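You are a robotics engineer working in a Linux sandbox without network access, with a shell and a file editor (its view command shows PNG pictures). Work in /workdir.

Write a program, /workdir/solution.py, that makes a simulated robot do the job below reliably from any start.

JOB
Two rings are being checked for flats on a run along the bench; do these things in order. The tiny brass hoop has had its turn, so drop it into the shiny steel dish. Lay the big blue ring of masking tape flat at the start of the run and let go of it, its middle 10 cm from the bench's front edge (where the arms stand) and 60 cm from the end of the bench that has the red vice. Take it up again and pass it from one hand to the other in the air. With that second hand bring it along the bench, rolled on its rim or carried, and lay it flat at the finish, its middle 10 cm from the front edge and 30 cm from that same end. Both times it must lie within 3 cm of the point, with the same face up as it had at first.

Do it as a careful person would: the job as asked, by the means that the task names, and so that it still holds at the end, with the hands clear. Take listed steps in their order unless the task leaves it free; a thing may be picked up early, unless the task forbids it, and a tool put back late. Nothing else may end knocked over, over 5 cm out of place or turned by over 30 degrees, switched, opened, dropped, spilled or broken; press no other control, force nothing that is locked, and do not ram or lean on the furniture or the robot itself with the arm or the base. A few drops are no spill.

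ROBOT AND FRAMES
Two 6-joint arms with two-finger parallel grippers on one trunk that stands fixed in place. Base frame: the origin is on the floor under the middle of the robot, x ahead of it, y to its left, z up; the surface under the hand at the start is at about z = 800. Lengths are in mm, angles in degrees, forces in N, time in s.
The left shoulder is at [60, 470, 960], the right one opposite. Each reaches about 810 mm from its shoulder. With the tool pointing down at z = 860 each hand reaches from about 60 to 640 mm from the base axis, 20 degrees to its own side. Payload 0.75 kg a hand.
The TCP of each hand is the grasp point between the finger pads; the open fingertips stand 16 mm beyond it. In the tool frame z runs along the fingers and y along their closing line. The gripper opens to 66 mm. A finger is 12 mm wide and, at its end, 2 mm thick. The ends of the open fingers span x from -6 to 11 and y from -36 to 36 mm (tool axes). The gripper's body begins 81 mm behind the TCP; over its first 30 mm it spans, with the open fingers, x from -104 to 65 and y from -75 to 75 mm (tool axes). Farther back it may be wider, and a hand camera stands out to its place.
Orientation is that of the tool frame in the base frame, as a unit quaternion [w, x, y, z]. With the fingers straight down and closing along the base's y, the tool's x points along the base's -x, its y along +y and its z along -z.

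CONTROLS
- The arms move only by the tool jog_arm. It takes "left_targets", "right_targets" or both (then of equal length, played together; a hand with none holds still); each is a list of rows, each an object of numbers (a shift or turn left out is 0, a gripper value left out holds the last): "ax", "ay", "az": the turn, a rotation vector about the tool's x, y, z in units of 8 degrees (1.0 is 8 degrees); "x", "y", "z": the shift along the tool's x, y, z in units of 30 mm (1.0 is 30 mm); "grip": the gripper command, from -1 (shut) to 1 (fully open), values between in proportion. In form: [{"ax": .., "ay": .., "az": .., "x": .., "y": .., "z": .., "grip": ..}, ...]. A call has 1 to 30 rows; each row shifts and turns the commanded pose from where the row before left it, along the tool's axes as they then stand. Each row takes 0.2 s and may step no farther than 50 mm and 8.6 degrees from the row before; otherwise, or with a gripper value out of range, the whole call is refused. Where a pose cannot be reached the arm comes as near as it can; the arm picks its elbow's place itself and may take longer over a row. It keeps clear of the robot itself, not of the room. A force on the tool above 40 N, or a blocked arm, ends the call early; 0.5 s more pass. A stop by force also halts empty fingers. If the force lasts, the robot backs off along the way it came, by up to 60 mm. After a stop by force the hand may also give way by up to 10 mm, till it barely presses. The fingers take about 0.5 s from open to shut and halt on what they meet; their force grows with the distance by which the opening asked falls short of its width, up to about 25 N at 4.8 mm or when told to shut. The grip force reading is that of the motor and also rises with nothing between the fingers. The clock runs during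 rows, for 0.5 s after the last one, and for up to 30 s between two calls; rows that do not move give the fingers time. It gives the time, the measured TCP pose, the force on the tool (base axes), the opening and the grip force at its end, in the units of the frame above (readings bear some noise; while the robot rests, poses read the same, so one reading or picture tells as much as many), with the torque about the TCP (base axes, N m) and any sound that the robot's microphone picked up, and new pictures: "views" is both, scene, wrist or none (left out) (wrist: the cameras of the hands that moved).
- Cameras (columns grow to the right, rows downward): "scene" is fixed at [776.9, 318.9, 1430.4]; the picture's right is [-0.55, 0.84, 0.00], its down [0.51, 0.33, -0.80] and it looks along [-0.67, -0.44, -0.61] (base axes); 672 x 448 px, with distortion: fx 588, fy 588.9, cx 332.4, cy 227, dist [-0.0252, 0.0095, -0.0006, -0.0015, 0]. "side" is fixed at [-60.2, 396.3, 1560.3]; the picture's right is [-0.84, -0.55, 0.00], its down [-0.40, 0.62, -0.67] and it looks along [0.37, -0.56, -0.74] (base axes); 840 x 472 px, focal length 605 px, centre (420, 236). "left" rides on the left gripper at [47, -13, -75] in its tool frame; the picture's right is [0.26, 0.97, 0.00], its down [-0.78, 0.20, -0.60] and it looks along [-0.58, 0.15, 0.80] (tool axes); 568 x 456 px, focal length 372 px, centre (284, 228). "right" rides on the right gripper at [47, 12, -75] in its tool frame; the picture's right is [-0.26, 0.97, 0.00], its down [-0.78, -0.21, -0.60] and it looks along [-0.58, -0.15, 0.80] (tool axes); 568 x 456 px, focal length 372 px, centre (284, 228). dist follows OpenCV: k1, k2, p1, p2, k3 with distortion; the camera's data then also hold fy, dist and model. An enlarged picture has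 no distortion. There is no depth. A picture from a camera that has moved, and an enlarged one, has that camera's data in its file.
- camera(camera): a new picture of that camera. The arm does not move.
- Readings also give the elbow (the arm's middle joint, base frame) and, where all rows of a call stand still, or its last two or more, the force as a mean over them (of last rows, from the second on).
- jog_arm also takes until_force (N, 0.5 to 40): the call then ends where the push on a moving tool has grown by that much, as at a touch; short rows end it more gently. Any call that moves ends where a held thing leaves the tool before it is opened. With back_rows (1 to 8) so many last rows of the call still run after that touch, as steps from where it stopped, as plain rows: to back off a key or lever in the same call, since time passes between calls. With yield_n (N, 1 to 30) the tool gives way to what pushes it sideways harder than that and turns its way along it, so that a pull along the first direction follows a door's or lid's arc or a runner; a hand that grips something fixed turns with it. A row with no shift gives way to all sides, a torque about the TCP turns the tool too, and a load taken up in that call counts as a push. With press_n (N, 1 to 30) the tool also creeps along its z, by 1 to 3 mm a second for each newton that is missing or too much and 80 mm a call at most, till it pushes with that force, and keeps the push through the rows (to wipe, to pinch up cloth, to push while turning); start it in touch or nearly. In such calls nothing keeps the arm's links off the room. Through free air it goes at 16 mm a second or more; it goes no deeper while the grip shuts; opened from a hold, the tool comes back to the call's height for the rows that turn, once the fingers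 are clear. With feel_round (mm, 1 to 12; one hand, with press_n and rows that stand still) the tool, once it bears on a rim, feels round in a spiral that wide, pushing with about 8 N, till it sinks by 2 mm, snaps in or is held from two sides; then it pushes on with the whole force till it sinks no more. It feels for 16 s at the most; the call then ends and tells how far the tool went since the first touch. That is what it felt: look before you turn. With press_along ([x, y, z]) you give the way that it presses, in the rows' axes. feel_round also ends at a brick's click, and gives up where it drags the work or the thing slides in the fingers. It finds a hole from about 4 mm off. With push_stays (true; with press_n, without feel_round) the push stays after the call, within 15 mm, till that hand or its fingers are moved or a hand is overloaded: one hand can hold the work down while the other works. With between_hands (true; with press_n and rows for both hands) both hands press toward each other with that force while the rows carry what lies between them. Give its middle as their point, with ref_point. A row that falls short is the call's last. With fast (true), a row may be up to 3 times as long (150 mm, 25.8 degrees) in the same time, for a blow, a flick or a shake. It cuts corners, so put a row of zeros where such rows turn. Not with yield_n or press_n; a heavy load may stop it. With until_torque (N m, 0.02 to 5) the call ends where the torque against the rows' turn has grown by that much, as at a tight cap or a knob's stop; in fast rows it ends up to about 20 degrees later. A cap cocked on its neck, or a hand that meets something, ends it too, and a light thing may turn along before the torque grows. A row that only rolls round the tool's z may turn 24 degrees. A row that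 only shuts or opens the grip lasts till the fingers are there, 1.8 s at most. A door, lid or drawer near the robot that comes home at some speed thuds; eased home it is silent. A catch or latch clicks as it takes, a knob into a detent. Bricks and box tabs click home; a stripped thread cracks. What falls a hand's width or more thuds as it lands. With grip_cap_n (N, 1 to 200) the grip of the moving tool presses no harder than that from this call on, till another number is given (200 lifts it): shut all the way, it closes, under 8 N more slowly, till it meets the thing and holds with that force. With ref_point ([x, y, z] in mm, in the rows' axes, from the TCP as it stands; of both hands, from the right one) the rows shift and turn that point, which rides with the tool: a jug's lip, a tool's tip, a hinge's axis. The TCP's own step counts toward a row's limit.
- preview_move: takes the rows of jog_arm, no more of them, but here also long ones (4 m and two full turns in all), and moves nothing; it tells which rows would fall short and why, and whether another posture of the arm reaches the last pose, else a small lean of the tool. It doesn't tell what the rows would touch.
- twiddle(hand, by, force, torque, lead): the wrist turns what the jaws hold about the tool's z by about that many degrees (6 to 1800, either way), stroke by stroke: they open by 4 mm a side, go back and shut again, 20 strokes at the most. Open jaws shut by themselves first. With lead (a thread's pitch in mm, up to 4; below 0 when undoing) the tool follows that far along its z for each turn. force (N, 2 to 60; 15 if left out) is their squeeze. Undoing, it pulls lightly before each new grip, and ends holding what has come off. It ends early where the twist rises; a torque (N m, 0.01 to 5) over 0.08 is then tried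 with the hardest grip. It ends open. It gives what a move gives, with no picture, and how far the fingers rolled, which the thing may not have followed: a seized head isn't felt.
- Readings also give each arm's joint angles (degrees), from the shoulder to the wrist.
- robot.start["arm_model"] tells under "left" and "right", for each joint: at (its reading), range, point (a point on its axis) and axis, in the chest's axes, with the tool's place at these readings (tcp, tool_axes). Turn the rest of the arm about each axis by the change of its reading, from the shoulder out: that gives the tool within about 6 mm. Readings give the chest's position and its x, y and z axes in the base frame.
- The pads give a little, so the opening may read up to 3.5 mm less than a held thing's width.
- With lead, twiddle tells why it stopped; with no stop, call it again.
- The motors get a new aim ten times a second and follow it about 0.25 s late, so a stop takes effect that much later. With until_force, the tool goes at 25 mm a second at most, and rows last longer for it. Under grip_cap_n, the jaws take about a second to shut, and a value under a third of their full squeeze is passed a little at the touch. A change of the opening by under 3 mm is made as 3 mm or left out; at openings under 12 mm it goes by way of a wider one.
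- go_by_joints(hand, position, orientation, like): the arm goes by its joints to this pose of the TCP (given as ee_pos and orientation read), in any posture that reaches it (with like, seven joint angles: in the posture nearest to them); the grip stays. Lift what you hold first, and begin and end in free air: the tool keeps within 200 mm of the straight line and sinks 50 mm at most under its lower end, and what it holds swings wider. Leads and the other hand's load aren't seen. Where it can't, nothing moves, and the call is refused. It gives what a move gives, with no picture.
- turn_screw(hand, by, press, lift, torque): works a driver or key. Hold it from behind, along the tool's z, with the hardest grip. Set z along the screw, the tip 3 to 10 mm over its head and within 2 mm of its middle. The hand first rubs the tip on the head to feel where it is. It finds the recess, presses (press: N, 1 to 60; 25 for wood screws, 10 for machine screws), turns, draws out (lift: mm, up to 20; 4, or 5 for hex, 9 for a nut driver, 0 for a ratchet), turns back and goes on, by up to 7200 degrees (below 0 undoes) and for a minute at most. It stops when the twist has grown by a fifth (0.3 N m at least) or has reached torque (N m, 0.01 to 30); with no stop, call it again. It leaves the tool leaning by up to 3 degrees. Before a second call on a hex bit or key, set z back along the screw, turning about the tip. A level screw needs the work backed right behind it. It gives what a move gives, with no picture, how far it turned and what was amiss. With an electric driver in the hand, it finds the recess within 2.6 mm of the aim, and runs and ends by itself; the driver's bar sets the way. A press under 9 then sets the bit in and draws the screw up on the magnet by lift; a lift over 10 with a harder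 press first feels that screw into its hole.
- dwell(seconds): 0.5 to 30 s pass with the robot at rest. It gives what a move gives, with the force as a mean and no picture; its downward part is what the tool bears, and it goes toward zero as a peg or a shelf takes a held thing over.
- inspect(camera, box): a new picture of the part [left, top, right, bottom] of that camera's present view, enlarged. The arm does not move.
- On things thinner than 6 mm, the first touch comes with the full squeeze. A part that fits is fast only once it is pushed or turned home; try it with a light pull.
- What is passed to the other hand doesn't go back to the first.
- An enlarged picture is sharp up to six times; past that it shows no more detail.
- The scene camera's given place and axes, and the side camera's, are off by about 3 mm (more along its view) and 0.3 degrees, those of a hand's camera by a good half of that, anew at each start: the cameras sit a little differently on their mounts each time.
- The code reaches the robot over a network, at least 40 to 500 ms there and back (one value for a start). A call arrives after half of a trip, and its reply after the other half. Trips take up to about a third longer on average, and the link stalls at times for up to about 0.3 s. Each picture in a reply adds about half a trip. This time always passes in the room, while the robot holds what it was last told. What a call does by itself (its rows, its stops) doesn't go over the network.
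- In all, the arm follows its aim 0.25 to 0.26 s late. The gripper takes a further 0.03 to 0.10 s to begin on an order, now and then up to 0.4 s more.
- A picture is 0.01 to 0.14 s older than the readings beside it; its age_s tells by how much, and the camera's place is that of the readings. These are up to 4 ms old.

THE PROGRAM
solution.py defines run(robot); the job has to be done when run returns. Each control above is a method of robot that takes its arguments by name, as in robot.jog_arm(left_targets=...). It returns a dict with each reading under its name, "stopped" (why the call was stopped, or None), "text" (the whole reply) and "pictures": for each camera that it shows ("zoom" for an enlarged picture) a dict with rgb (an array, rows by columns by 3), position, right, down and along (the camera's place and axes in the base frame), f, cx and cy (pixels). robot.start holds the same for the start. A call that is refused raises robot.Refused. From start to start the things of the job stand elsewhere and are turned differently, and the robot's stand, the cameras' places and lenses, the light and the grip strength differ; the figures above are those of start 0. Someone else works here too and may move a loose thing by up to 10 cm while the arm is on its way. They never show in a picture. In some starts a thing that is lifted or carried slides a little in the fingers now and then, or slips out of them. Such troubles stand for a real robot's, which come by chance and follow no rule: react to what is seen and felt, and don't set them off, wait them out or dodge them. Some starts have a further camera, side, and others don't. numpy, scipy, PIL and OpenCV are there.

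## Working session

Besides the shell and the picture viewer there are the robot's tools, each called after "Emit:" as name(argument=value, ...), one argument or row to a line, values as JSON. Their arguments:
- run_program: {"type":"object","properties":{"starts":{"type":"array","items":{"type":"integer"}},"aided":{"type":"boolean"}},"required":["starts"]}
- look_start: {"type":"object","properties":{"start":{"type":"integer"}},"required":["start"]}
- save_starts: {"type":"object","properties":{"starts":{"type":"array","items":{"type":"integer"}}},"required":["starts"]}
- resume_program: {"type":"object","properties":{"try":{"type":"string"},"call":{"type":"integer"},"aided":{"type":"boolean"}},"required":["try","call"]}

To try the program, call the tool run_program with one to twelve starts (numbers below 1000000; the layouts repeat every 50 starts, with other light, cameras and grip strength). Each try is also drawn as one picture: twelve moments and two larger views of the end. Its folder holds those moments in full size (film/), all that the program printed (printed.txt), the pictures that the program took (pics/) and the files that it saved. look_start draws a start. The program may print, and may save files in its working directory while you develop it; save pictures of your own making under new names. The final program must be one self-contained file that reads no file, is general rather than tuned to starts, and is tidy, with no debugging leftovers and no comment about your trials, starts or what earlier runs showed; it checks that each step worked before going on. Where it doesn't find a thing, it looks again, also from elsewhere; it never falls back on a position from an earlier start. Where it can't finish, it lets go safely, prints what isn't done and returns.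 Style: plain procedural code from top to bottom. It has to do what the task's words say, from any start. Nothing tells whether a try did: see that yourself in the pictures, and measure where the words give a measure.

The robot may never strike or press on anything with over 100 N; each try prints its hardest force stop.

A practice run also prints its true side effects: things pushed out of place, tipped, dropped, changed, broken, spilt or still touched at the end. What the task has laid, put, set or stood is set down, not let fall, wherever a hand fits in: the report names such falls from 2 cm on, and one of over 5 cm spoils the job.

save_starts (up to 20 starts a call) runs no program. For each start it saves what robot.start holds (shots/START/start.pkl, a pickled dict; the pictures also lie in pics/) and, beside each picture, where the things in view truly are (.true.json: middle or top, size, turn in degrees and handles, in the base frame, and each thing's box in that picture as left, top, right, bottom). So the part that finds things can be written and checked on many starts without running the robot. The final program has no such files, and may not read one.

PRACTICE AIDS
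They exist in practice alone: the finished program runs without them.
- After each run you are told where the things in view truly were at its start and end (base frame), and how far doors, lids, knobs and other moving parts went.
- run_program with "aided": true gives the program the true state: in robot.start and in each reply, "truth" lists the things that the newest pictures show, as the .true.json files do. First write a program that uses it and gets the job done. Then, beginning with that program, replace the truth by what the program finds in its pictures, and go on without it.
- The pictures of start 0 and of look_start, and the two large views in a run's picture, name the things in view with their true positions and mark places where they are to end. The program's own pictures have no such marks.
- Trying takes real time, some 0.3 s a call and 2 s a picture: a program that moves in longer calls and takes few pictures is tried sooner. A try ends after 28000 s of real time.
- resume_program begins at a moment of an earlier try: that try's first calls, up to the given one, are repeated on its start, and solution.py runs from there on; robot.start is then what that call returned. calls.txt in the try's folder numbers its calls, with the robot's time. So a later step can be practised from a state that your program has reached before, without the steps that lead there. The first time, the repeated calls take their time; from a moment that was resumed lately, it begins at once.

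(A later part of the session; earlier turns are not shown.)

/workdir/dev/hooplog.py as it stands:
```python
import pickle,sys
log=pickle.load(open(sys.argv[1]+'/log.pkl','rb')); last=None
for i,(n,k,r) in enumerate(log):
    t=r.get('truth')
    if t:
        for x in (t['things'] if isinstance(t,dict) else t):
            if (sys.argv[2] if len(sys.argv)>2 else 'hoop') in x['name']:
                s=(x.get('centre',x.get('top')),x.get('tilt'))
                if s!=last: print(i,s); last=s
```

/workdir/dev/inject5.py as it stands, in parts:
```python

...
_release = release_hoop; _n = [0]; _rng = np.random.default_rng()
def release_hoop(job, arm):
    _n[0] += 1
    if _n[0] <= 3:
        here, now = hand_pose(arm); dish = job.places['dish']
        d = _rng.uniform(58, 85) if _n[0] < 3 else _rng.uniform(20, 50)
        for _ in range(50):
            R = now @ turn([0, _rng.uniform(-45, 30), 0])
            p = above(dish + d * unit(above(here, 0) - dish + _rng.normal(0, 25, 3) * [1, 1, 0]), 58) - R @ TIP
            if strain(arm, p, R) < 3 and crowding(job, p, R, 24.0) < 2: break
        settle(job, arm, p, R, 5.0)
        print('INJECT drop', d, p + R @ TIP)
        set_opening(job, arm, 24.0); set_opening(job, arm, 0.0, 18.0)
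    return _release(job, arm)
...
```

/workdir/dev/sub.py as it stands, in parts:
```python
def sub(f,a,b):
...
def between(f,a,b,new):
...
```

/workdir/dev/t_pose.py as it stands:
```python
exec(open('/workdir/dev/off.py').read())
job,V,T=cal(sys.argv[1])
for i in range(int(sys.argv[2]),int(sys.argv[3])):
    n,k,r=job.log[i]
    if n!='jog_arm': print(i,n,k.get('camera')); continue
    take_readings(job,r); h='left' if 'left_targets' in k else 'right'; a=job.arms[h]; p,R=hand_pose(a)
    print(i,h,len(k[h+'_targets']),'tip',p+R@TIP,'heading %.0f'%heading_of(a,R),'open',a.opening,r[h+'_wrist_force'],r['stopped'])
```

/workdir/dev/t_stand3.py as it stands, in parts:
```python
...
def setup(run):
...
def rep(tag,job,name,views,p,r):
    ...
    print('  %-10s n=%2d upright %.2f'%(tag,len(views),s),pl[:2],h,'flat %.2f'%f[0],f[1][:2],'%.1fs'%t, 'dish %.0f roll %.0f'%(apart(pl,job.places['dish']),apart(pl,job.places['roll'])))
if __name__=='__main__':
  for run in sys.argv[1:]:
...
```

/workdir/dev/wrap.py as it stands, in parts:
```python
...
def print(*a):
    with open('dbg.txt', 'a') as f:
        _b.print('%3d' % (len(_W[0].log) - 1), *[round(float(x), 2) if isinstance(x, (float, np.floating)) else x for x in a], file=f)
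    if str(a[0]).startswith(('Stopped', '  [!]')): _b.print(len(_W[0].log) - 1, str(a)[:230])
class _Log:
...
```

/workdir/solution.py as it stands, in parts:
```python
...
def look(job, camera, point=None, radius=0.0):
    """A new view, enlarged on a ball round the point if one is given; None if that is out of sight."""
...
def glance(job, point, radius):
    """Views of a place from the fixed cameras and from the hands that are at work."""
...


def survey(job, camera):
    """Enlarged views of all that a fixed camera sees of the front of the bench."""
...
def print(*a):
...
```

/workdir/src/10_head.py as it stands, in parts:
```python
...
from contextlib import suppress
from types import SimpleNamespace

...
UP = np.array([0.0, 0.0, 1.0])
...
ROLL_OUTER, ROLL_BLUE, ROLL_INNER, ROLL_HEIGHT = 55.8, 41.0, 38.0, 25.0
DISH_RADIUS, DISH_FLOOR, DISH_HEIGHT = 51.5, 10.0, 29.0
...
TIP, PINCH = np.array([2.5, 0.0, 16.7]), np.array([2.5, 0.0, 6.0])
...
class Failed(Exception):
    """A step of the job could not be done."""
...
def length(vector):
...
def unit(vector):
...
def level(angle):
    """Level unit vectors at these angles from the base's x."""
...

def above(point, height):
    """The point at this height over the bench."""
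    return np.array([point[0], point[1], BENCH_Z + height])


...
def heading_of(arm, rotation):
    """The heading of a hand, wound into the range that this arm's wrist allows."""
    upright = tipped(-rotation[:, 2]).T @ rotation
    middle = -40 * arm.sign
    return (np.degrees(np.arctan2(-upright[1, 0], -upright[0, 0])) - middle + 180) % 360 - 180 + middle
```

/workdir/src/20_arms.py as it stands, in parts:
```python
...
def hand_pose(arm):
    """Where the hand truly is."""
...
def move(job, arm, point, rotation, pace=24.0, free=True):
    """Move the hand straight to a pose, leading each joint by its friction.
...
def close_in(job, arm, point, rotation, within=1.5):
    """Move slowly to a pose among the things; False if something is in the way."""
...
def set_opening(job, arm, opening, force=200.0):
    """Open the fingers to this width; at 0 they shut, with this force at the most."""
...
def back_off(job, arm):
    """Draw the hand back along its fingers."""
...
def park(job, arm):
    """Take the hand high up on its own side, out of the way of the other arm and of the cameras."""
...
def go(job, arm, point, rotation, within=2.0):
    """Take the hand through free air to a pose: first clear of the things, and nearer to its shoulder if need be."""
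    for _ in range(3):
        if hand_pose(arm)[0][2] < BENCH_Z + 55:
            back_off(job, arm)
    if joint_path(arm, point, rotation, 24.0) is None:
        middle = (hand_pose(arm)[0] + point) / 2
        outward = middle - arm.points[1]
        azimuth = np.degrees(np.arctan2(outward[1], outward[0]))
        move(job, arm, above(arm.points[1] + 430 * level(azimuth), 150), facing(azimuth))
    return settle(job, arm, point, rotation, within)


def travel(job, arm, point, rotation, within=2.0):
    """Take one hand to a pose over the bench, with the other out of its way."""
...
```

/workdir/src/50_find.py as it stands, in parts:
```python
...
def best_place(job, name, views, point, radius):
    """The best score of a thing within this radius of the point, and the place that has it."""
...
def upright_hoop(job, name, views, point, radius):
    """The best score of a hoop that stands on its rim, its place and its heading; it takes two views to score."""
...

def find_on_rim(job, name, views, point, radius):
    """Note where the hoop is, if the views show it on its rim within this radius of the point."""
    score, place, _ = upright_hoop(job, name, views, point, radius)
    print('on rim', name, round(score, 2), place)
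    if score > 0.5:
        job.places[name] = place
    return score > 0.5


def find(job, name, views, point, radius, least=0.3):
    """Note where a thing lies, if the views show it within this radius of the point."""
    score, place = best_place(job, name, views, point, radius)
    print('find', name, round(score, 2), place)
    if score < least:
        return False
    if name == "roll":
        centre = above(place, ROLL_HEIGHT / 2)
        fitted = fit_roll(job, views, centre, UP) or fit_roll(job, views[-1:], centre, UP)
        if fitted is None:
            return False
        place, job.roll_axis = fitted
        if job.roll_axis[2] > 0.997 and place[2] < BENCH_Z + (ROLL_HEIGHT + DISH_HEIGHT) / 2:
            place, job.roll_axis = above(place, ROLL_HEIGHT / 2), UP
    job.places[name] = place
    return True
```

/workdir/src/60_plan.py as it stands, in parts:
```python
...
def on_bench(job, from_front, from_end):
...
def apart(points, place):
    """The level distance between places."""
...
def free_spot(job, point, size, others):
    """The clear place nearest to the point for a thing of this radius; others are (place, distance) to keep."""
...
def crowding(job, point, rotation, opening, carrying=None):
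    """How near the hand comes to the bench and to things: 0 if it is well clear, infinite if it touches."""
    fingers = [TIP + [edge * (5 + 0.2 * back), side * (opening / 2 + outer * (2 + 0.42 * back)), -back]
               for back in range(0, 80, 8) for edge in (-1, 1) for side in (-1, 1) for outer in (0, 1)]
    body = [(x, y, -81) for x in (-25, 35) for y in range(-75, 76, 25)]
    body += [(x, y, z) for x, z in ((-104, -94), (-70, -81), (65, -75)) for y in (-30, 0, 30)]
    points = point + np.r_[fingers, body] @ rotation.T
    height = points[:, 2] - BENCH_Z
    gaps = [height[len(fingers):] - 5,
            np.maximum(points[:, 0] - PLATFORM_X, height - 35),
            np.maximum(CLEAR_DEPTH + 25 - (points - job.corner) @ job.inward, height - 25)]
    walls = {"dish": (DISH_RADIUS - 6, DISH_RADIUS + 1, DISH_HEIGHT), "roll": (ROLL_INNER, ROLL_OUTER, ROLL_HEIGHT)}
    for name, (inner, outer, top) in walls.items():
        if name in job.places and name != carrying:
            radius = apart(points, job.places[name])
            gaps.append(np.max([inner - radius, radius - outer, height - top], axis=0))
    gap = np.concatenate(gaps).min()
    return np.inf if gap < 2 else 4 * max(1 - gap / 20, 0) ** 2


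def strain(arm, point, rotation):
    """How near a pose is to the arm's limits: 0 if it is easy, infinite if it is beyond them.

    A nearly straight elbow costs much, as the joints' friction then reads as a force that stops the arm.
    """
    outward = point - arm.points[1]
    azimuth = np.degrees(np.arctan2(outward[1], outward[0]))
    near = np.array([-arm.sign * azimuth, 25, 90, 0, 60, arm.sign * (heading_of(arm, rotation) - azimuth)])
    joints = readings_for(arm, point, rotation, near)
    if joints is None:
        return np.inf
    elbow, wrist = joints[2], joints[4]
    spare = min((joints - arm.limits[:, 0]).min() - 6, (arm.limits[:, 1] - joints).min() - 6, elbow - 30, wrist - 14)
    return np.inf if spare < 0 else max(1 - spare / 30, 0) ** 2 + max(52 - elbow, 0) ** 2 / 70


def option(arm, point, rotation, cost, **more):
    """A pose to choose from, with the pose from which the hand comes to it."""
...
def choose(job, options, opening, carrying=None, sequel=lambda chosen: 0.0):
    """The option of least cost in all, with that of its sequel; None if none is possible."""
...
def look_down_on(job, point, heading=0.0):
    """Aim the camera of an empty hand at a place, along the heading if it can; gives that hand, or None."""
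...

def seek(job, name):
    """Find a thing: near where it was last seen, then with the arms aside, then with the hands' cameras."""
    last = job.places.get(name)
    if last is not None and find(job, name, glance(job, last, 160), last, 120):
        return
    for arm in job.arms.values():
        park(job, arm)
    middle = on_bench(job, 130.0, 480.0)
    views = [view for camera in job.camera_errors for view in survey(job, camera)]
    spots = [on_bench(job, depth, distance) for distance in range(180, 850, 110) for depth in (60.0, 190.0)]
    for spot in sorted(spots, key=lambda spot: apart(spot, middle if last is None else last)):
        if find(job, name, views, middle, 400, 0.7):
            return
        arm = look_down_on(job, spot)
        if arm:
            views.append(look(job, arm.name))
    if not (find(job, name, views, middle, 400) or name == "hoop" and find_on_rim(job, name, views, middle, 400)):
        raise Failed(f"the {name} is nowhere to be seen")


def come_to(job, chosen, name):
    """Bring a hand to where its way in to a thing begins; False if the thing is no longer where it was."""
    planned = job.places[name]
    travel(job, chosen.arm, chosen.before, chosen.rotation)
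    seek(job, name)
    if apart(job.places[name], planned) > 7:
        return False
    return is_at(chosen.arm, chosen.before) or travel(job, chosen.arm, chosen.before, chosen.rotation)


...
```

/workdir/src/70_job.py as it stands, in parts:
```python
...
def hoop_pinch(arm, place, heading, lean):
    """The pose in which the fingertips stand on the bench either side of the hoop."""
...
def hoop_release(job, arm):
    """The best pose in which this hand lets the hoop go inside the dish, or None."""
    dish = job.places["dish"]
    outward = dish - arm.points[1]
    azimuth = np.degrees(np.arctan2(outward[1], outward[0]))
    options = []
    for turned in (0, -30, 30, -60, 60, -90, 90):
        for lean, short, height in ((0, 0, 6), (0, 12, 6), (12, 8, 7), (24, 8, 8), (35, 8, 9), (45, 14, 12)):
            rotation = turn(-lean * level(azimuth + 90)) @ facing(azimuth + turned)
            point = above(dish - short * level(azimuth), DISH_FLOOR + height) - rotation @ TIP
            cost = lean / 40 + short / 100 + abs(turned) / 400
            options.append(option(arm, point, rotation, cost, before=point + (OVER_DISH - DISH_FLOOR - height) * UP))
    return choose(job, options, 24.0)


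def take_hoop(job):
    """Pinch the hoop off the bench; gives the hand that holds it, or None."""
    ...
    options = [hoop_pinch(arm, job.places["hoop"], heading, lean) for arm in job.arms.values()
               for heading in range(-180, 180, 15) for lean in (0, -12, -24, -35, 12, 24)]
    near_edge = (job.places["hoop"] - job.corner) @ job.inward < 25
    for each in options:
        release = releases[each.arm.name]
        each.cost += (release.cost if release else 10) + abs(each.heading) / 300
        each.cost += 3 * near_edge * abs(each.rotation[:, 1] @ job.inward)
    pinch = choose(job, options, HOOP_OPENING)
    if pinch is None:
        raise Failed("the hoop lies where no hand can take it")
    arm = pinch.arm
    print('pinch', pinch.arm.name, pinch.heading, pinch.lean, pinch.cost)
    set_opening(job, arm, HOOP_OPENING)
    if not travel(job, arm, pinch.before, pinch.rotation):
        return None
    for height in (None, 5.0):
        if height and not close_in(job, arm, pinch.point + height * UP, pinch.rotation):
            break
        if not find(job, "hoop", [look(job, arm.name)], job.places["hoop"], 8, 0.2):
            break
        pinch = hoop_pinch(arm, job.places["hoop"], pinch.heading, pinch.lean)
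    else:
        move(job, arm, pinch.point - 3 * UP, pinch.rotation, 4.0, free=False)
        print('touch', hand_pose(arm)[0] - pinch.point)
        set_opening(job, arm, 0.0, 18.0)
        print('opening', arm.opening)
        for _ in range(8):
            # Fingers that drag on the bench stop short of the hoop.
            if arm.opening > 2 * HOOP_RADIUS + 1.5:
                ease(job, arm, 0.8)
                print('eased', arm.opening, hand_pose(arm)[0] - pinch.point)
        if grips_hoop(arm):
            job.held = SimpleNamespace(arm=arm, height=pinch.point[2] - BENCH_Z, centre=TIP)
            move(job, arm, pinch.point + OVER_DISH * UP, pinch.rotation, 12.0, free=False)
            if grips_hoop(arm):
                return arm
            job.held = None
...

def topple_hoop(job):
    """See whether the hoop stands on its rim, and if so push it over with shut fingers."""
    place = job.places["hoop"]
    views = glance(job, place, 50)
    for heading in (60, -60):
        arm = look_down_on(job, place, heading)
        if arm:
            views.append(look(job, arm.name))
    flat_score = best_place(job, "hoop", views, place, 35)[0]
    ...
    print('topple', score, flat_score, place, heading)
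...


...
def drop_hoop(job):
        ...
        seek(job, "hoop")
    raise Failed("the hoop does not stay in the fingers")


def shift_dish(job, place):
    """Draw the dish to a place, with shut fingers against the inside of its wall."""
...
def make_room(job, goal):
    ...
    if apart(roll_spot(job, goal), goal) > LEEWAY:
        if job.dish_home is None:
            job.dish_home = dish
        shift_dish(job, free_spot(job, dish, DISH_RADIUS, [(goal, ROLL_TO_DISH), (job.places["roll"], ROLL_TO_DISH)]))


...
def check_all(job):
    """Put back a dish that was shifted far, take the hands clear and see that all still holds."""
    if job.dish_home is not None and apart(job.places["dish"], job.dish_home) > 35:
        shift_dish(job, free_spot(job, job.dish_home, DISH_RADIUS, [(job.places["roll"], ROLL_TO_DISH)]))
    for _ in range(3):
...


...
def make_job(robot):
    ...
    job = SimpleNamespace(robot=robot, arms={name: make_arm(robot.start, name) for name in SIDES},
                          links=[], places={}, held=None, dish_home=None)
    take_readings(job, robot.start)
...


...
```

View /workdir/v/a.png

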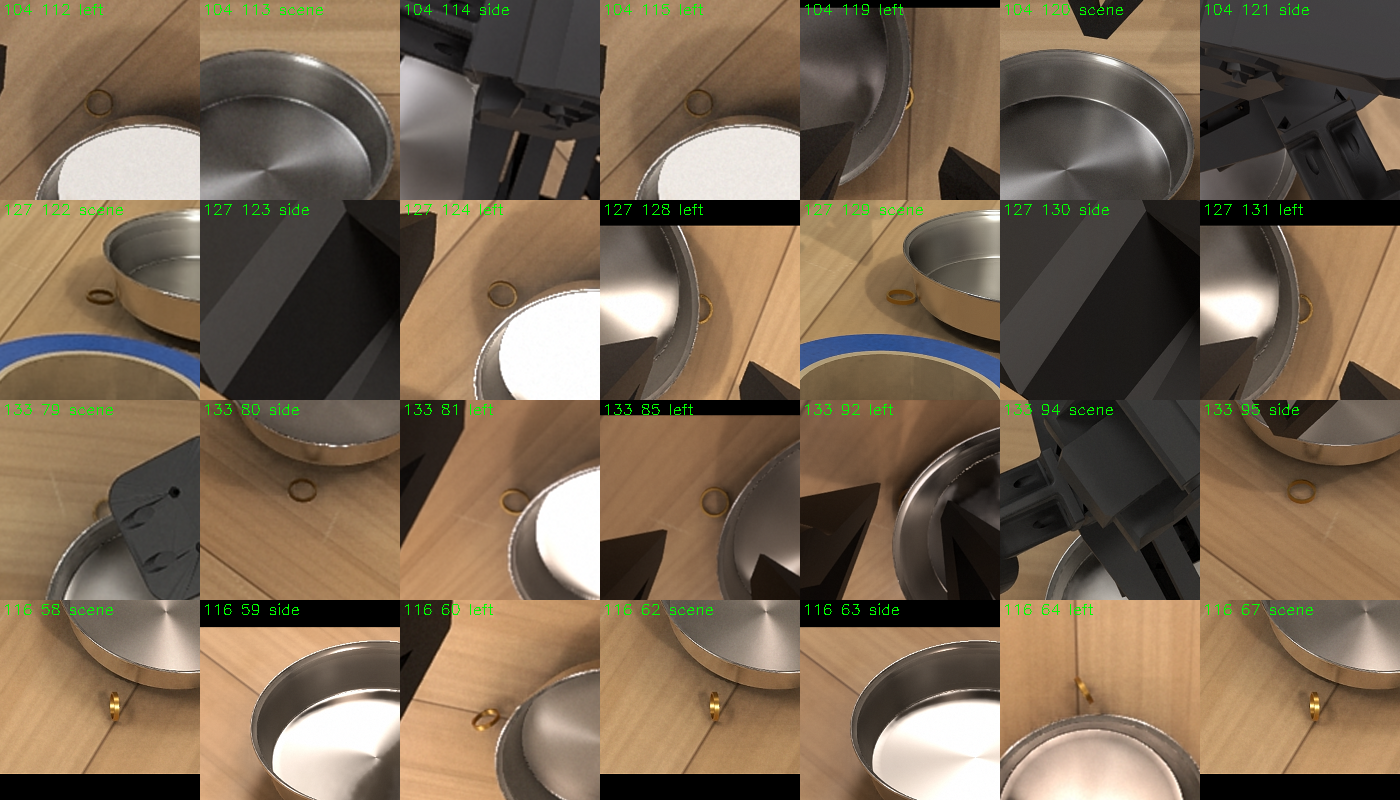

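```bash
cd /workdir && python - <<'EOF'
exec(open('dev/sub.py').read())
between('src/50_find.py','def find_on_rim(','def find(job','''def find_on_rim(job, name, views, point, radius):
    """Note where the hoop is, if the views clearly show it on its rim within this radius of the point."""
    score, place, _ = upright_hoop(job, name, views, point, radius)
    print('on rim', name, round(score, 2), place)
    if score < 1.5:
        return False
    job.places[name] = place
    return True


''')
sub('src/60_plan.py','''    fingers = [TIP + [edge * (5 + 0.2 * back), side * (opening / 2 + outer * (2 + 0.42 * back)), -back]
               for back in range(0, 80, 8) for edge in (-1, 1) for side in (-1, 1) for outer in (0, 1)]
''','''    fingers = [TIP + [edge * (5 + 0.2 * back), across * (opening / 2 + 2 + 0.42 * back), -back]
               for back in range(0, 80, 8) for edge in (-1, 1) for across in np.linspace(-1, 1, 9)]
''')
sub('src/60_plan.py','''    """How near the hand comes to the bench and to things: 0 if it is well clear, infinite if it touches."""
''','''    """How near the hand comes to the bench and to things: 0 if it is well clear, infinite if it touches.

    The gap between the fingers counts as part of the hand.
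    """
''')
between('src/60_plan.py','def seek(','def come_to(','''def seek(job, name):
    """Find a thing: near where it was last seen, then with the arms aside, then with the hands' cameras."""
    def found(views, point, radius, least=0.3):
        return (find(job, name, views, point, radius, least)
                or name == "hoop" and find_on_rim(job, name, views, point, radius))

    last = job.places.get(name)
    if last is not None and found(glance(job, last, 160), last, 120):
        return
    for arm in job.arms.values():
        park(job, arm)
    middle = on_bench(job, 130.0, 480.0)
    views = [view for camera in job.camera_errors for view in survey(job, camera)]
    spots = [on_bench(job, depth, distance) for distance in range(180, 850, 110) for depth in (60.0, 190.0)]
    for spot in sorted(spots, key=lambda spot: apart(spot, middle if last is None else last)):
        if found(views, middle, 400, 0.7):
            return
        arm = look_down_on(job, spot)
        if arm:
            views.append(look(job, arm.name))
    if not found(views, middle, 400):
        raise Failed(f"the {name} is nowhere to be seen")


''')
between('src/70_job.py','def topple_hoop(','def release_hoop(','''def shove(job, place, headings, run_up, height, beyond):
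    """Push with shut fingers at this height along the best of these headings, from short of a place to beyond it."""
    def sequel(push):
        return min(crowding(job, push.point + (run_up + beyond) * push.way, push.rotation, 0.0), 5)

    options = []
    for heading in headings:
        way = level(heading)
        poses = [hoop_pinch(arm, place - run_up * way, heading + turned, lean) for arm in job.arms.values()
                 for turned in (0, 180, 90, -90) for lean in (0, -18, -35)]
        options += [option(pose.arm, pose.point + height * UP, pose.rotation, pose.cost + 1 - way @ job.inward, way=way)
                    for pose in poses]
    push = choose(job, [each for each in options if np.isfinite(strain(
        each.arm, each.point + (run_up + beyond) * each.way, each.rotation))], 0.0, sequel=sequel)
    print('shove', place, push and (push.arm.name, push.way, push.cost))
    if push and travel(job, push.arm, push.before, push.rotation):
        set_opening(job, push.arm, 0.0, 8.0)
        if close_in(job, push.arm, push.point, push.rotation):
            move(job, push.arm, push.point + (run_up + beyond) * push.way, push.rotation, 3.0, free=False)
        back_off(job, push.arm)
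        set_opening(job, push.arm, 66.0)


def topple_hoop(job):
    """See whether the hoop stands on its rim, and if so push it over."""
    place = job.places["hoop"]
    views = glance(job, place, 50)
    for heading in (60, -60):
        arm = look_down_on(job, place, heading)
        if arm:
            views.append(look(job, arm.name))
    flat_score = best_place(job, "hoop", views, place, 35)[0]
    score, place, heading = upright_hoop(job, "hoop", views, place, 35)
    print('topple', score, flat_score, place, heading)
    if score > flat_score:
        shove(job, place, (heading + 90, heading - 90), 15.0, 7.0, 3.0)


def free_hoop(job):
    """Push the dish or the roll a little away if its wall leaves the fingers no room at the hoop."""
    for name, inner, outer in (("dish", 0.0, DISH_RADIUS), ("roll", ROLL_INNER, ROLL_OUTER)):
        offset = job.places["hoop"] - above(job.places[name], 0)
        inside = length(offset) < inner
        wall = inner if inside else outer
        if abs(length(offset) - wall) < (24 if inside else 17):
            job.homes.setdefault(name, job.places[name])
            heading = np.degrees(np.arctan2(offset[1], offset[0])) + (0 if inside else 180)
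            shove(job, job.places[name] + wall * unit(offset), [heading], 22.0, 15.0, 16.0)
            seek(job, name)
            seek(job, "hoop")


''')
sub('src/70_job.py','''    for _ in range(8):
        arm = take_hoop(job)
''','''    for _ in range(10):
        free_hoop(job)
        arm = take_hoop(job)
''')
sub('src/70_job.py','''        if job.dish_home is None:
            job.dish_home = dish
''','''        job.homes.setdefault("dish", dish)
''')
sub('src/70_job.py','''    if job.dish_home is not None and apart(job.places["dish"], job.dish_home) > 35:
        shift_dish(job, free_spot(job, job.dish_home, DISH_RADIUS''','''    if "dish" in job.homes and apart(job.places["dish"], job.homes["dish"]) > 35:
        shift_dish(job, free_spot(job, job.homes["dish"], DISH_RADIUS''')
sub('src/70_job.py','links=[], places={}, held=None, dish_home=None)','links=[], places={}, homes={}, held=None)')
# tidier shove
between('src/70_job.py','def shove(','def topple_hoop(','''def shove(job, place, headings, run_up, height, beyond):
    """Push with shut fingers at this height along the best of these headings, from short of a place to beyond it."""
    def sequel(push):
        return strain(push.arm, push.end, push.rotation) + min(crowding(job, push.end, push.rotation, 0.0), 5)

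    options = []
    for heading, arm, turned, lean in product(headings, job.arms.values(), (0, 180, 90, -90), (0, -18, -35)):
        way = level(heading)
        pose = hoop_pinch(arm, place, heading + turned, lean)
        point, cost = pose.point + height * UP, pose.cost + 1 - way @ job.inward
        options.append(option(arm, point - run_up * way, pose.rotation, cost, end=point + beyond * way))
    push = choose(job, options, 0.0, sequel=sequel)
    print('shove', place, push and (push.arm.name, push.end - push.point, push.rotation[:, 2], push.cost))
    if push and travel(job, push.arm, push.before, push.rotation):
        set_opening(job, push.arm, 0.0, 8.0)
        if close_in(job, push.arm, push.point, push.rotation):
            move(job, push.arm, push.end, push.rotation, 3.0, free=False)
        back_off(job, push.arm)
        set_opening(job, push.arm, 66.0)


''')
sub('src/10_head.py','from types import','from itertools import product\nfrom types import')
sub('src/10_head.py','''def above(point, height):''','''def azimuth_of(vector):
    """The angle of a vector from the base's x, seen from above."""
    return np.degrees(np.arctan2(vector[1], vector[0]))


def above(point, height):''')
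sub('src/10_head.py','(np.degrees(np.arctan2(-upright[1, 0], -upright[0, 0])) - middle','(azimuth_of(-upright[:, 0]) - middle')
sub('src/20_arms.py','''        middle = (hand_pose(arm)[0] + point) / 2
        outward = middle - arm.points[1]
        azimuth = np.degrees(np.arctan2(outward[1], outward[0]))
''','''        azimuth = azimuth_of((hand_pose(arm)[0] + point) / 2 - arm.points[1])
''')
sub('src/60_plan.py','''    outward = point - arm.points[1]
    azimuth = np.degrees(np.arctan2(outward[1], outward[0]))
''','''    azimuth = azimuth_of(point - arm.points[1])
''')
sub('src/70_job.py','''    outward = dish - arm.points[1]
    azimuth = np.degrees(np.arctan2(outward[1], outward[0]))
''','''    azimuth = azimuth_of(dish - arm.points[1])
''')
sub('src/70_job.py','np.degrees(np.arctan2(offset[1], offset[0]))','azimuth_of(offset)')
sub('src/70_job.py','''    if pinch is None:
        raise Failed("the hoop lies where no hand can take it")
''','''    if pinch is None:
        return None
''')
sub('src/70_job.py','raise Failed("the hoop does not stay in the fingers")','raise Failed("the hoop cannot be brought to the dish")')
EOF
cat > dev/t4.py <<'EOF'
exec(open('/workdir/dev/t_stand3.py').read().replace("__name__=='__main__'","0"))
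job,V,T=setup('runs/030_start116'); p=np.array([415,12,800.]); mid=on_bench(job,130.,480.)
for a,b in ((70,72),(73,85),(73,89),(73,91),(73,96),(73,127)):
    rep(f'{a}-{b}',job,'hoop',[v for v in V if a<=v.call<=b],mid,400)
EOF
python dev/t4.py; dev/build.sh && cat dev/inject5.py >> solution.py && sed -i "s/str(a)\[:230\]/str(a)[:90]/" solution.py && python -m py_compile solution.py
```

```text
  70-72      n= 3 upright 0.00 [ 154. -392.] 0 flat 0.16 [ 584.8 -187.9] 1.2s dish 532 roll 428
  73-85      n=11 upright 1.14 [ 555.5 -160.4] 45 flat 0.24 [ 584.9 -187.2] 2.3s dish 273 roll 59
  73-89      n=12 upright 1.14 [ 555.5 -160.4] 45 flat 0.24 [ 584.9 -187.2] 2.4s dish 273 roll 59
  73-91      n=13 upright 1.32 [413.1  11. ] 120 flat 0.24 [ 584.9 -187.2] 2.5s dish 62 roll 174
  73-96      n=14 upright 1.89 [412.8  10.7] 120 flat 0.24 [ 584.9 -187.2] 2.7s dish 62 roll 174
  73-127     n=25 upright 2.99 [412.9  10.5] 120 flat 0.32 [ 586.8 -297.9] 4.7s dish 62 roll 174
```

Emit:
run_program(
  starts=[104,116,127,133,122,136],
  aided=true,
)

```text
start 104: the program ran to its end; ended at 347 s after 134 calls; force stops 0; side effects: none; picture: runs/031_start104/film.png
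truly, at the start (base frame, mm): mast hoop middle [270.0, 68.0, 801.0], turned 130.0 degrees; parts dish top [422.0, 0.0, 810.0], turned -107.0 degrees; masking tape middle [440.0, -228.0, 812.0], turned 96.0 degrees; bench front strip top [370.0, -500.0, 800.0], turned -90.0 degrees; steel parts dish middle [422.0, 0.0, 815.0], turned -107.0 degrees; vice knob middle [546.0, 290.0, 830.0], turned to 0.0 degrees (shut 0.0, open 2160.0); marker cap middle [605.0, -274.0, 807.0], turned 156.0 degrees; pin vice middle [571.0, -359.0, 810.0], turned -22.0 degrees; glue tube cap middle [586.0, -329.0, 810.0], turned -141.0 degrees; steel rule middle [611.0, -280.0, 803.0], turned 151.0 degrees; glue tube middle [598.0, -344.0, 807.0], turned -141.0 degrees
truly, at the end (base frame, mm): mast hoop middle [409.0, 23.0, 811.0], turned 97.0 degrees; parts dish top [422.0, 0.0, 810.0], turned -107.0 degrees; masking tape middle [440.0, -228.0, 812.0], turned 96.0 degrees; bench front strip top [370.0, -500.0, 800.0], turned -90.0 degrees
truly, parts that move: vice knob turns from 0 (shut) to 2160 (open) degrees: 0 at the start, 0 to 0 on the way, 0 at the end; vice jaw slides from 0 (shut) to 18 (open) mm: 0 at the start, 0 to 0 on the way, 0 at the end; sanding disc turns from 0 (shut) to 360 (open) degrees: 0 at the start, 0 to 0 on the way, 0 at the end
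129 ('Stopped because of a test. Not done: laying the roll at the start; passing the roll from
cpu 74 s

start 116: the program ran to its end; ended at 778 s after 324 calls; force stops 0; side effects: none; picture: runs/031_start116/film.png
truly, at the start (base frame, mm): mast hoop middle [358.0, -140.0, 801.0], turned 48.0 degrees; parts dish top [413.0, 73.0, 810.0], turned -99.0 degrees; masking tape middle [500.0, -140.0, 812.0], turned -90.0 degrees; bench front strip top [420.0, -450.0, 800.0], turned -90.0 degrees; steel parts dish middle [413.0, 73.0, 815.0], turned -99.0 degrees; vice knob middle [596.0, 340.0, 830.0], turned to 0.0 degrees (shut 0.0, open 2160.0); pin vice middle [621.0, -309.0, 810.0], turned -22.0 degrees; marker cap middle [655.0, -223.0, 807.0], turned 156.0 degrees; glue tube cap middle [636.0, -279.0, 810.0], turned -141.0 degrees; steel rule middle [661.0, -230.0, 803.0], turned 151.0 degrees; glue tube middle [648.0, -294.0, 807.0], turned -141.0 degrees; vice jaw middle [663.0, 340.0, 844.0], slid to 0.0 (shut 0.0, open 18.0); flat marker middle [707.0, -247.0, 807.0], turned 156.0 degrees
truly, at the end (base frame, mm): mast hoop middle [433.0, 23.0, 801.0], turned 53.0 degrees; parts dish top [407.0, 89.0, 810.0], turned -100.0 degrees; masking tape middle [500.0, -140.0, 812.0], turned -90.0 degrees; bench front strip top [420.0, -450.0, 800.0], turned -90.0 degrees
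truly, parts that move: vice knob turns from 0 (shut) to 2160 (open) degrees: 0 at the start, 0 to 0 on the way, 0 at the end; vice jaw slides from 0 (shut) to 18 (open) mm: 0 at the start, 0 to 0 on the way, 0 at the end; sanding disc turns from 0 (shut) to 360 (open) degrees: 0 at the start, 0 to 0 on the way, 0 at the end
319 ('Stopped because the hoop cannot be brought to the dish. Not done: dropping the hoop into
cpu 99 s

start 127: the program ran to its end; ended at 422 s after 168 calls; force stops 0; side effects: none; picture: runs/031_start127/film.png
truly, at the start (base frame, mm): mast hoop middle [204.0, -102.0, 801.0], turned 96.0 degrees; parts dish top [399.0, 2.0, 810.0], turned -151.0 degrees; masking tape middle [382.0, -144.0, 812.0], turned 84.0 degrees; bench front strip top [320.0, -500.0, 800.0], turned -90.0 degrees; steel parts dish middle [399.0, 2.0, 815.0], turned -151.0 degrees; vice knob middle [496.0, 290.0, 830.0], turned to 0.0 degrees (shut 0.0, open 2160.0); pin vice middle [521.0, -359.0, 810.0], turned -22.0 degrees; marker cap middle [555.0, -273.0, 807.0], turned 156.0 degrees; glue tube cap middle [536.0, -329.0, 810.0], turned -141.0 degrees; steel rule middle [561.0, -280.0, 803.0], turned 151.0 degrees; vice jaw middle [563.0, 290.0, 844.0], slid to 0.0 (shut 0.0, open 18.0); glue tube middle [548.0, -344.0, 807.0], turned -141.0 degrees; pencil middle [625.0, -50.0, 804.0], turned -86.0 degrees
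truly, at the end (base frame, mm): mast hoop middle [445.0, 34.0, 811.0], turned -34.0 degrees; parts dish top [417.0, 14.0, 810.0], turned -147.0 degrees; masking tape middle [382.0, -144.0, 812.0], turned 84.0 degrees
truly, parts that move: vice knob turns from 0 (shut) to 2160 (open) degrees: 0 at the start, 0 to 0 on the way, 0 at the end; vice jaw slides from 0 (shut) to 18 (open) mm: 0 at the start, 0 to 0 on the way, 0 at the end; sanding disc turns from 0 (shut) to 360 (open) degrees: 0 at the start, 0 to 0 on the way, 0 at the end
156 ('  [!]', 'stopped in row 13 (right hand): the held thing left the tool; the commanded pos
163 ('Stopped because of a test. Not done: laying the roll at the start; passing the roll from
cpu 79 s

start 133: the program ran to its end; ended at 1003 s after 294 calls; force stops 0; side effects: none; picture: runs/031_start133/film.png
truly, at the start (base frame, mm): parts dish top [472.0, 67.0, 810.0], turned 3.0 degrees; masking tape middle [445.0, -227.0, 812.0], turned 80.0 degrees; bench front strip top [370.0, -500.0, 800.0], turned -90.0 degrees; steel parts dish middle [472.0, 67.0, 815.0], turned 3.0 degrees; vice knob middle [546.0, 290.0, 830.0], turned to 0.0 degrees (shut 0.0, open 2160.0); vice jaw middle [613.0, 290.0, 844.0], slid to 0.0 (shut 0.0, open 18.0); marker cap middle [605.0, -274.0, 807.0], turned 156.0 degrees; pin vice middle [571.0, -359.0, 810.0], turned -22.0 degrees; glue tube cap middle [586.0, -329.0, 810.0], turned -141.0 degrees; steel rule middle [611.0, -280.0, 803.0], turned 151.0 degrees; glue tube middle [598.0, -344.0, 807.0], turned -141.0 degrees
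truly, at the end (base frame, mm): parts dish top [472.0, 67.0, 810.0], turned 3.0 degrees; masking tape middle [376.0, -170.0, 812.0], turned 81.0 degrees; bench front strip top [370.0, -500.0, 800.0], turned -90.0 degrees
truly, parts that move: vice knob turns from 0 (shut) to 2160 (open) degrees: 0 at the start, 0 to 0 on the way, 0 at the end; vice jaw slides from 0 (shut) to 18 (open) mm: 0 at the start, 0 to 0 on the way, 0 at the end; sanding disc turns from 0 (shut) to 360 (open) degrees: 0 at the start, 0 to 0 on the way, 0 at the end; sander switch turns from -12 (shut) to 12 (open) degrees: -12 at the start, -12 to -12 on the way, -12 at the end
50 ('  [!]', None, ['heard: thud'])
289 ('Stopped because the hoop cannot be brought to the dish. Not done: dropping the hoop into
cpu 408 s

start 122: the program ran to its end; ended at 551 s after 215 calls; force stops 0; side effects: none; picture: runs/031_start122/film.png
truly, at the start (base frame, mm): mast hoop middle [311.0, -182.0, 801.0], turned 71.0 degrees; parts dish top [495.0, -28.0, 810.0], turned 176.0 degrees; masking tape middle [433.0, -242.0, 812.0], turned 161.0 degrees; bench front strip top [370.0, -500.0, 800.0], turned -90.0 degrees; steel parts dish middle [495.0, -28.0, 815.0], turned 176.0 degrees; vice knob middle [546.0, 290.0, 830.0], turned to 0.0 degrees (shut 0.0, open 2160.0); vice jaw middle [613.0, 290.0, 844.0], slid to 0.0 (shut 0.0, open 18.0); pin vice middle [571.0, -359.0, 810.0], turned -22.0 degrees; pencil middle [675.0, -50.0, 804.0], turned -86.0 degrees; glue tube cap middle [586.0, -329.0, 810.0], turned -141.0 degrees; marker cap middle [605.0, -274.0, 807.0], turned 156.0 degrees; glue tube middle [598.0, -344.0, 807.0], turned -141.0 degrees; steel rule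 middle [611.0, -280.0, 803.0], turned 151.0 degrees
truly, at the end (base frame, mm): mast hoop middle [517.0, 2.0, 811.0], turned -87.0 degrees; parts dish top [524.0, 8.0, 810.0], turned 174.0 degrees; masking tape middle [433.0, -242.0, 812.0], turned 161.0 degrees; bench front strip top [370.0, -500.0, 800.0], turned -90.0 degrees
truly, parts that move: vice knob turns from 0 (shut) to 2160 (open) degrees: 0 at the start, 0 to 0 on the way, 0 at the end; vice jaw slides from 0 (shut) to 18 (open) mm: 0 at the start, 0 to 0 on the way, 0 at the end; sanding disc turns from 0 (shut) to 360 (open) degrees: 0 at the start, 0 to 0 on the way, 0 at the end; sander switch turns from -12 (shut) to 12 (open) degrees: -12 at the start, -12 to -12 on the way, -12 at the end
210 ('Stopped because of a test. Not done: laying the roll at the start; passing the roll from
cpu 91 s

start 136: the program ran to its end; ended at 623 s after 247 calls; force stops 0; side effects: none; picture: runs/031_start136/film.png
truly, at the start (base frame, mm): mast hoop middle [476.0, 10.0, 801.0], turned 10.0 degrees; parts dish top [415.0, -108.0, 810.0], turned -165.0 degrees; masking tape middle [500.0, -270.0, 812.0], turned 90.0 degrees; bench front strip top [420.0, -550.0, 800.0], turned -90.0 degrees; steel parts dish middle [415.0, -108.0, 815.0], turned -165.0 degrees; vice knob middle [596.0, 240.0, 830.0], turned to 0.0 degrees (shut 0.0, open 2160.0); vice jaw middle [663.0, 240.0, 844.0], slid to 0.0 (shut 0.0, open 18.0)
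truly, at the end (base frame, mm): mast hoop middle [437.0, -84.0, 811.0], turned 155.0 degrees; parts dish top [415.0, -108.0, 810.0], turned -165.0 degrees; masking tape middle [500.0, -270.0, 812.0], turned 90.0 degrees; bench front strip top [420.0, -550.0, 800.0], turned -90.0 degrees
truly, parts that move: vice knob turns from 0 (shut) to 2160 (open) degrees: 0 at the start, 0 to 0 on the way, 0 at the end; vice jaw slides from 0 (shut) to 18 (open) mm: 0 at the start, 0 to 0 on the way, 0 at the end; sanding disc turns from 0 (shut) to 360 (open) degrees: 0 at the start, 0 to 0 on the way, 0 at the end; sander switch turns from -12 (shut) to 12 (open) degrees: -12 at the start, -12 to -12 on the way, -12 at the end
235 ('  [!]', 'stopped in row 9 (right hand): the held thing left the tool; the commanded pose
242 ('Stopped because of a test. Not done: laying the roll at the start; passing the roll from
cpu 105 s
```

```bash
cd /workdir && for r in runs/031_*; do echo $r; grep -E "INJECT|pinch|topple|shove|Done|Stopped" $r/dbg.txt | sed 's/array//g;s/np.float64//' | cut -c1-110;  python dev/hooplog.py $r "steel parts" | tr '\n' ' '; echo; done
```

```text
runs/031_start104
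 40 pinch left 0 0 1.09
 50 INJECT drop 84.73 [347.1  38.8 858. ]
 74 pinch left 0 0 1.13
 84 INJECT drop 73.59 [357.8  33.8 858. ]
108 pinch left -15 0 1.23
122 INJECT drop 31.22 [403.8  24.4 858. ]
129 Done: dropping the hoop into the dish.
129 Stopped because of a test. Not done: laying the roll at the start; passing the roll from hand to hand; lay
0 ([422.0, 0.0, 815.0], 0) 
runs/031_start116
 38 pinch right 0 0 2.05
 52 INJECT drop 67.59 [384.1  10.2 858. ]
 73 shove [429.9  23.9 800. ] ('left', ([-13.9,  35.4,   0. ]), ([ 0.1, -0.3, -1. ]), (8.622236415536594))
 89 pinch left -75 -12 5.06
110 topple 0.0 1.8 [383.5 -24.4 800. ] 0
113 pinch left -75 -12 5.06
135 topple 0.0 1.81 [384.  -24.3 800. ] 0
138 pinch left -75 -12 5.06
163 topple 0.0 1.83 [383.9 -24.4 800. ] 0
166 pinch left -75 -12 5.06
186 topple 0.0 1.73 [383.3 -24.6 800. ] 0
189 pinch left -75 -12 5.03
218 topple 0.0 1.78 [383.8 -24.8 800. ] 0
221 pinch left -75 -12 5.04
241 topple 0.0 1.86 [384.1 -24.3 800. ] 0
244 pinch left -75 -12 5.06
269 topple 0.0 1.87 [383.5 -24.6 800. ] 0
272 pinch left -75 -12 5.07
292 topple 0.0 1.82 [383.4 -24.7 800. ] 0
295 pinch left -75 -12 5.06
316 topple 0.0 1.83 [383.5 -24.6 800. ] 0
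319 Stopped because the hoop cannot be brought to the dish. Not done: dropping the hoop into the dish; laying 
0 ([413.0, 73.0, 815.0], 0) 81 ([407.0, 88.0, 815.0], 0) 82 ([407.0, 89.0, 815.0], 0) 
runs/031_start122
 40 pinch right 0 0 1.64
 53 INJECT drop 63.33 [443.  -72.1 858. ]
 71 shove [455.4 -66.9 800. ] ('right', ([26.8, 27. ,  0. ]), ([ 0.,  0., -1.]), (7.240770910126948))
 85 pinch right 45 0 2.49
 95 INJECT drop 68.52 [462.7 -64.9 858. ]
116 shove [480.2 -56.7 800. ] ('right', ([20.6, 31.9,  0. ]), ([ 0.2,  0.3, -1. ]), (8.412719702880326))
140 pinch right 60 -12 5.77
149 INJECT drop 48.23 [488.  -30.6 858. ]
176 pinch right 45 -12 6.38
210 Done: dropping the hoop into the dish.
210 Stopped because of a test. Not done: laying the roll at the start; passing the roll from hand to hand; lay
0 ([495.0, -28.0, 815.0], 0) 77 ([511.0, -11.0, 815.0], 0) 78 ([511.0, -10.0, 815.0], 0) 132 ([524.0, 8.0, 815.0], 0) 
runs/031_start127
 53 pinch right 0 0 1.08
 64 INJECT drop 77.06 [329.2 -26.8 858. ]
 85 pinch right 30 0 2.18
102 INJECT drop 71.9 [333.2 -24.4 858. ]
123 shove [350.5 -13.2 800. ] ('right', ([34.9, 15. ,  0. ]), ([ 0.,  0., -1.]), (4.409126762446654))
141 pinch right 30 0 2.32
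156 INJECT drop 42.64 [373.4  18.6 858. ]
163 Done: dropping the hoop into the dish.
163 Stopped because of a test. Not done: laying the roll at the start; passing the roll from hand to hand; lay
0 ([399.0, 2.0, 815.0], 0) 133 ([417.0, 14.0, 815.0], 0) 
runs/031_start133
 38 pinch left 0 0 1.03
 48 INJECT drop 59.98 [414.5  45.2 858. ]
134 topple 0.33 0.31 [ 534.5 -346.6  800. ] 45
134 shove [ 534.5 -346.6  800. ] ('right', ([ 12.7, -12.7,   0. ]), ([ 0.4, -0.4, -0.8]), (12.522096060118317)
202 topple 0.3 0.5 [ 534.5 -250.4  800. ] 30
214 topple 0.69 0.71 [ 534.5 -250.2  800. ] 30
226 topple 0.71 0.66 [ 534.4 -250.6  800. ] 30
226 shove [ 534.4 -250.6  800. ] None
238 topple 0.77 0.66 [ 534.6 -250.2  800. ] 30
238 shove [ 534.6 -250.2  800. ] None
250 topple 0.7 0.67 [ 534.5 -250.5  800. ] 30
250 shove [ 534.5 -250.5  800. ] None
262 topple 0.67 0.71 [ 534.7 -250.3  800. ] 30
274 topple 0.77 0.68 [ 534.6 -250.2  800. ] 30
274 shove [ 534.6 -250.2  800. ] None
286 topple 0.72 0.64 [ 534.7 -250.4  800. ] 30
286 shove [ 534.7 -250.4  800. ] None
289 Stopped because the hoop cannot be brought to the dish. Not done: dropping the hoop into the dish; laying 
0 ([472.0, 67.0, 815.0], 0) 
runs/031_start136
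 40 pinch right 45 -24 3.54
 69 topple 0.05 2.04 [465.8  15.5 800. ] 135
 72 pinch right 45 -24 3.61
101 topple 0.04 2.07 [465.9  23.9 800. ] 120
104 pinch right 45 -24 3.69
127 topple 0.0 1.8 [421.7 -20.  800. ] 0
130 pinch right 45 -24 4.09
155 topple 0.0 1.98 [423.5 -13.2 800. ] 0
158 pinch left -30 -12 4.87
169 INJECT drop 83.7 [426.8 -25.5 858. ]
191 pinch right 60 -12 3.3
206 INJECT drop 83.01 [462.6 -42.3 858. ]
225 pinch right 45 -12 2.18
235 INJECT drop 40.18 [440.2 -80.  858. ]
242 Done: dropping the hoop into the dish.
242 Stopped because of a test. Not done: laying the roll at the start; passing the roll from hand to hand; lay
0 ([415.0, -108.0, 815.0], 0) 
```

```bash
cd /workdir; grep -v -E "held|corner" runs/031_start116/dbg.txt | awk '$1>=89 && $1<=135' | cut -c1-90; python dev/t_pose.py runs/031_start116 90 102 | cut -c1-100; echo; grep -v -E "held|corner" runs/031_start136/dbg.txt | awk '$1>=40 && $1<=168' | grep -v -E "topple|find (dish|roll)" | cut -c1-90; python dev/hooplog.py runs/031_start136 | head -12; python dev/t_pose.py runs/031_start136 47 61 | cut -c1-100
```

```text
 89 find hoop 1.17 [430.9  21.4 800. ]
 89 pinch left -75 -12 5.06
 92 find hoop 0.24 [430.5  22.6 800. ]
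 94 find hoop 0.0 [410.5   2.6 800. ]
110 topple 0.0 1.8 [383.5 -24.4 800. ] 0
113 find hoop 1.25 [431.   21.5 800. ]
113 pinch left -75 -12 5.06
116 find hoop 0.27 [431.   22.7 800. ]
120 find hoop 0.0 [411.    2.7 800. ]
135 topple 0.0 1.81 [384.  -24.3 800. ] 0
90 left 4 tip [421.4  45.7 884.2] heading -69 open 30.0 [13.2, -15.5, -3.0] None
91 left 6 tip [429.2  30.5 854.1] heading -75 open 30.0 [-16.7, 20.8, -1.4] None
92 inspect left
93 left 10 tip [431.2  19.5 806.5] heading -75 open 30.0 [-15.6, 20.0, 2.6] None
94 inspect left
95 left 9 tip [431.9  29.5 866.2] heading -76 open 30.0 [12.0, -14.9, -4.5] None
96 inspect scene
97 inspect side
98 inspect left
99 left 30 tip [ 265.8  404.8 1161.7] heading -25 open 30.0 [1.7, -3.2, -9.4] None
100 left 9 tip [ 249.2  439.4 1188.3] heading -20 open 30.0 [3.3, -3.2, -7.8] None
101 right 30 tip [360.  -60.4 904.7] heading 58 open 0.0 [-11.9, -16.0, -2.8] None

 40 find hoop 3.36 [473.8   9.1 800. ]
 40 pinch right 45 -24 3.54
 50 find hoop 0.61 [472.    8.7 800. ]
 54 find hoop 0.56 [471.8   8.5 800. ]
 55 touch [-0.7 -0.3 -0.5]
 56 opening 0.0
 72 find hoop 1.71 [471.3  19.5 800. ]
 72 pinch right 45 -24 3.61
 81 find hoop 0.61 [468.8  19.6 800. ]
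 86 find hoop 0.53 [468.9  18.9 800. ]
 87 touch [ 1.1 -0.4 -0.6]
 88 opening 0.0
104 find hoop 1.7 [471.6  27.4 800. ]
104 pinch right 45 -24 3.69
110 find hoop 0.6 [469.1  27.5 800. ]
112 find hoop 0.55 [468.7  27.  800. ]
113 touch [ 0.5 -0.2 -0.5]
114 opening 0.0
130 find hoop 1.67 [473.6  34.2 800. ]
130 pinch right 45 -24 4.09
139 find hoop 0.6 [470.7  33.9 800. ]
141 find hoop 0.55 [470.5  33.8 800. ]
142 touch [ 0.2  1.  -0.5]
143 opening 0.0
158 find hoop 1.62 [481.1  43.6 800. ]
158 pinch left -30 -12 4.87
163 find hoop 0.52 [480.4  44.9 800. ]
165 find hoop 0.51 [479.7  44.7 800. ]
166 touch [ 0.5 -1.   0. ]
167 opening 12.0
0 ([476.0, 10.0, 801.0], 0)
56 ([473.0, 19.0, 801.0], 0)
57 ([473.0, 20.0, 801.0], 0)
88 ([475.0, 25.0, 802.0], 14)
89 ([473.0, 28.0, 801.0], 0)
114 ([475.0, 35.0, 801.0], 0)
143 ([483.0, 44.0, 801.0], 0)
167 ([484.0, 43.0, 801.0], 0)
168 ([483.0, 43.0, 865.0], 0)
169 ([428.0, -25.0, 861.0], 25)
204 ([447.0, -36.0, 801.0], 180)
205 ([446.0, -36.0, 865.0], 180)
47 right 4 tip [462.1  -6.4 850.7] heading 45 open 30.0 [10.0, 14.5, -0.1] None
48 right 4 tip [460.4  -5.4 849.9] heading 45 open 30.0 [12.0, 13.9, -0.9] None
49 right 4 tip [460.2  -5.1 850.4] heading 45 open 30.0 [-5.5, -6.0, -5.8] None
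50 inspect right
51 right 10 tip [473.4   8.2 804.2] heading 45 open 30.0 [-14.4, -18.2, 3.4] None
52 right 4 tip [473.6   9.1 805. ] heading 45 open 30.0 [2.8, 2.8, -2.1] None
53 right 4 tip [474.8  10.4 806.7] heading 45 open 30.0 [-14.7, -19.2, 1.8] None
54 inspect right
55 right 7 tip [473.3  10.3 801.6] heading 45 open 30.0 [-3.2, -3.1, 7.4] None
56 right 4 tip [469.   14.9 801.6] heading 46 open 0.0 [-5.8, -2.9, 6.7] None
57 right 4 tip [477.7   7.9 801.8] heading 45 open 29.8 [-1.9, -4.9, 7.4] None
58 right 9 tip [459.8  -8.9 842.6] heading 45 open 30.0 [15.8, 18.3, -5.6] None
59 inspect scene
60 inspect side
```

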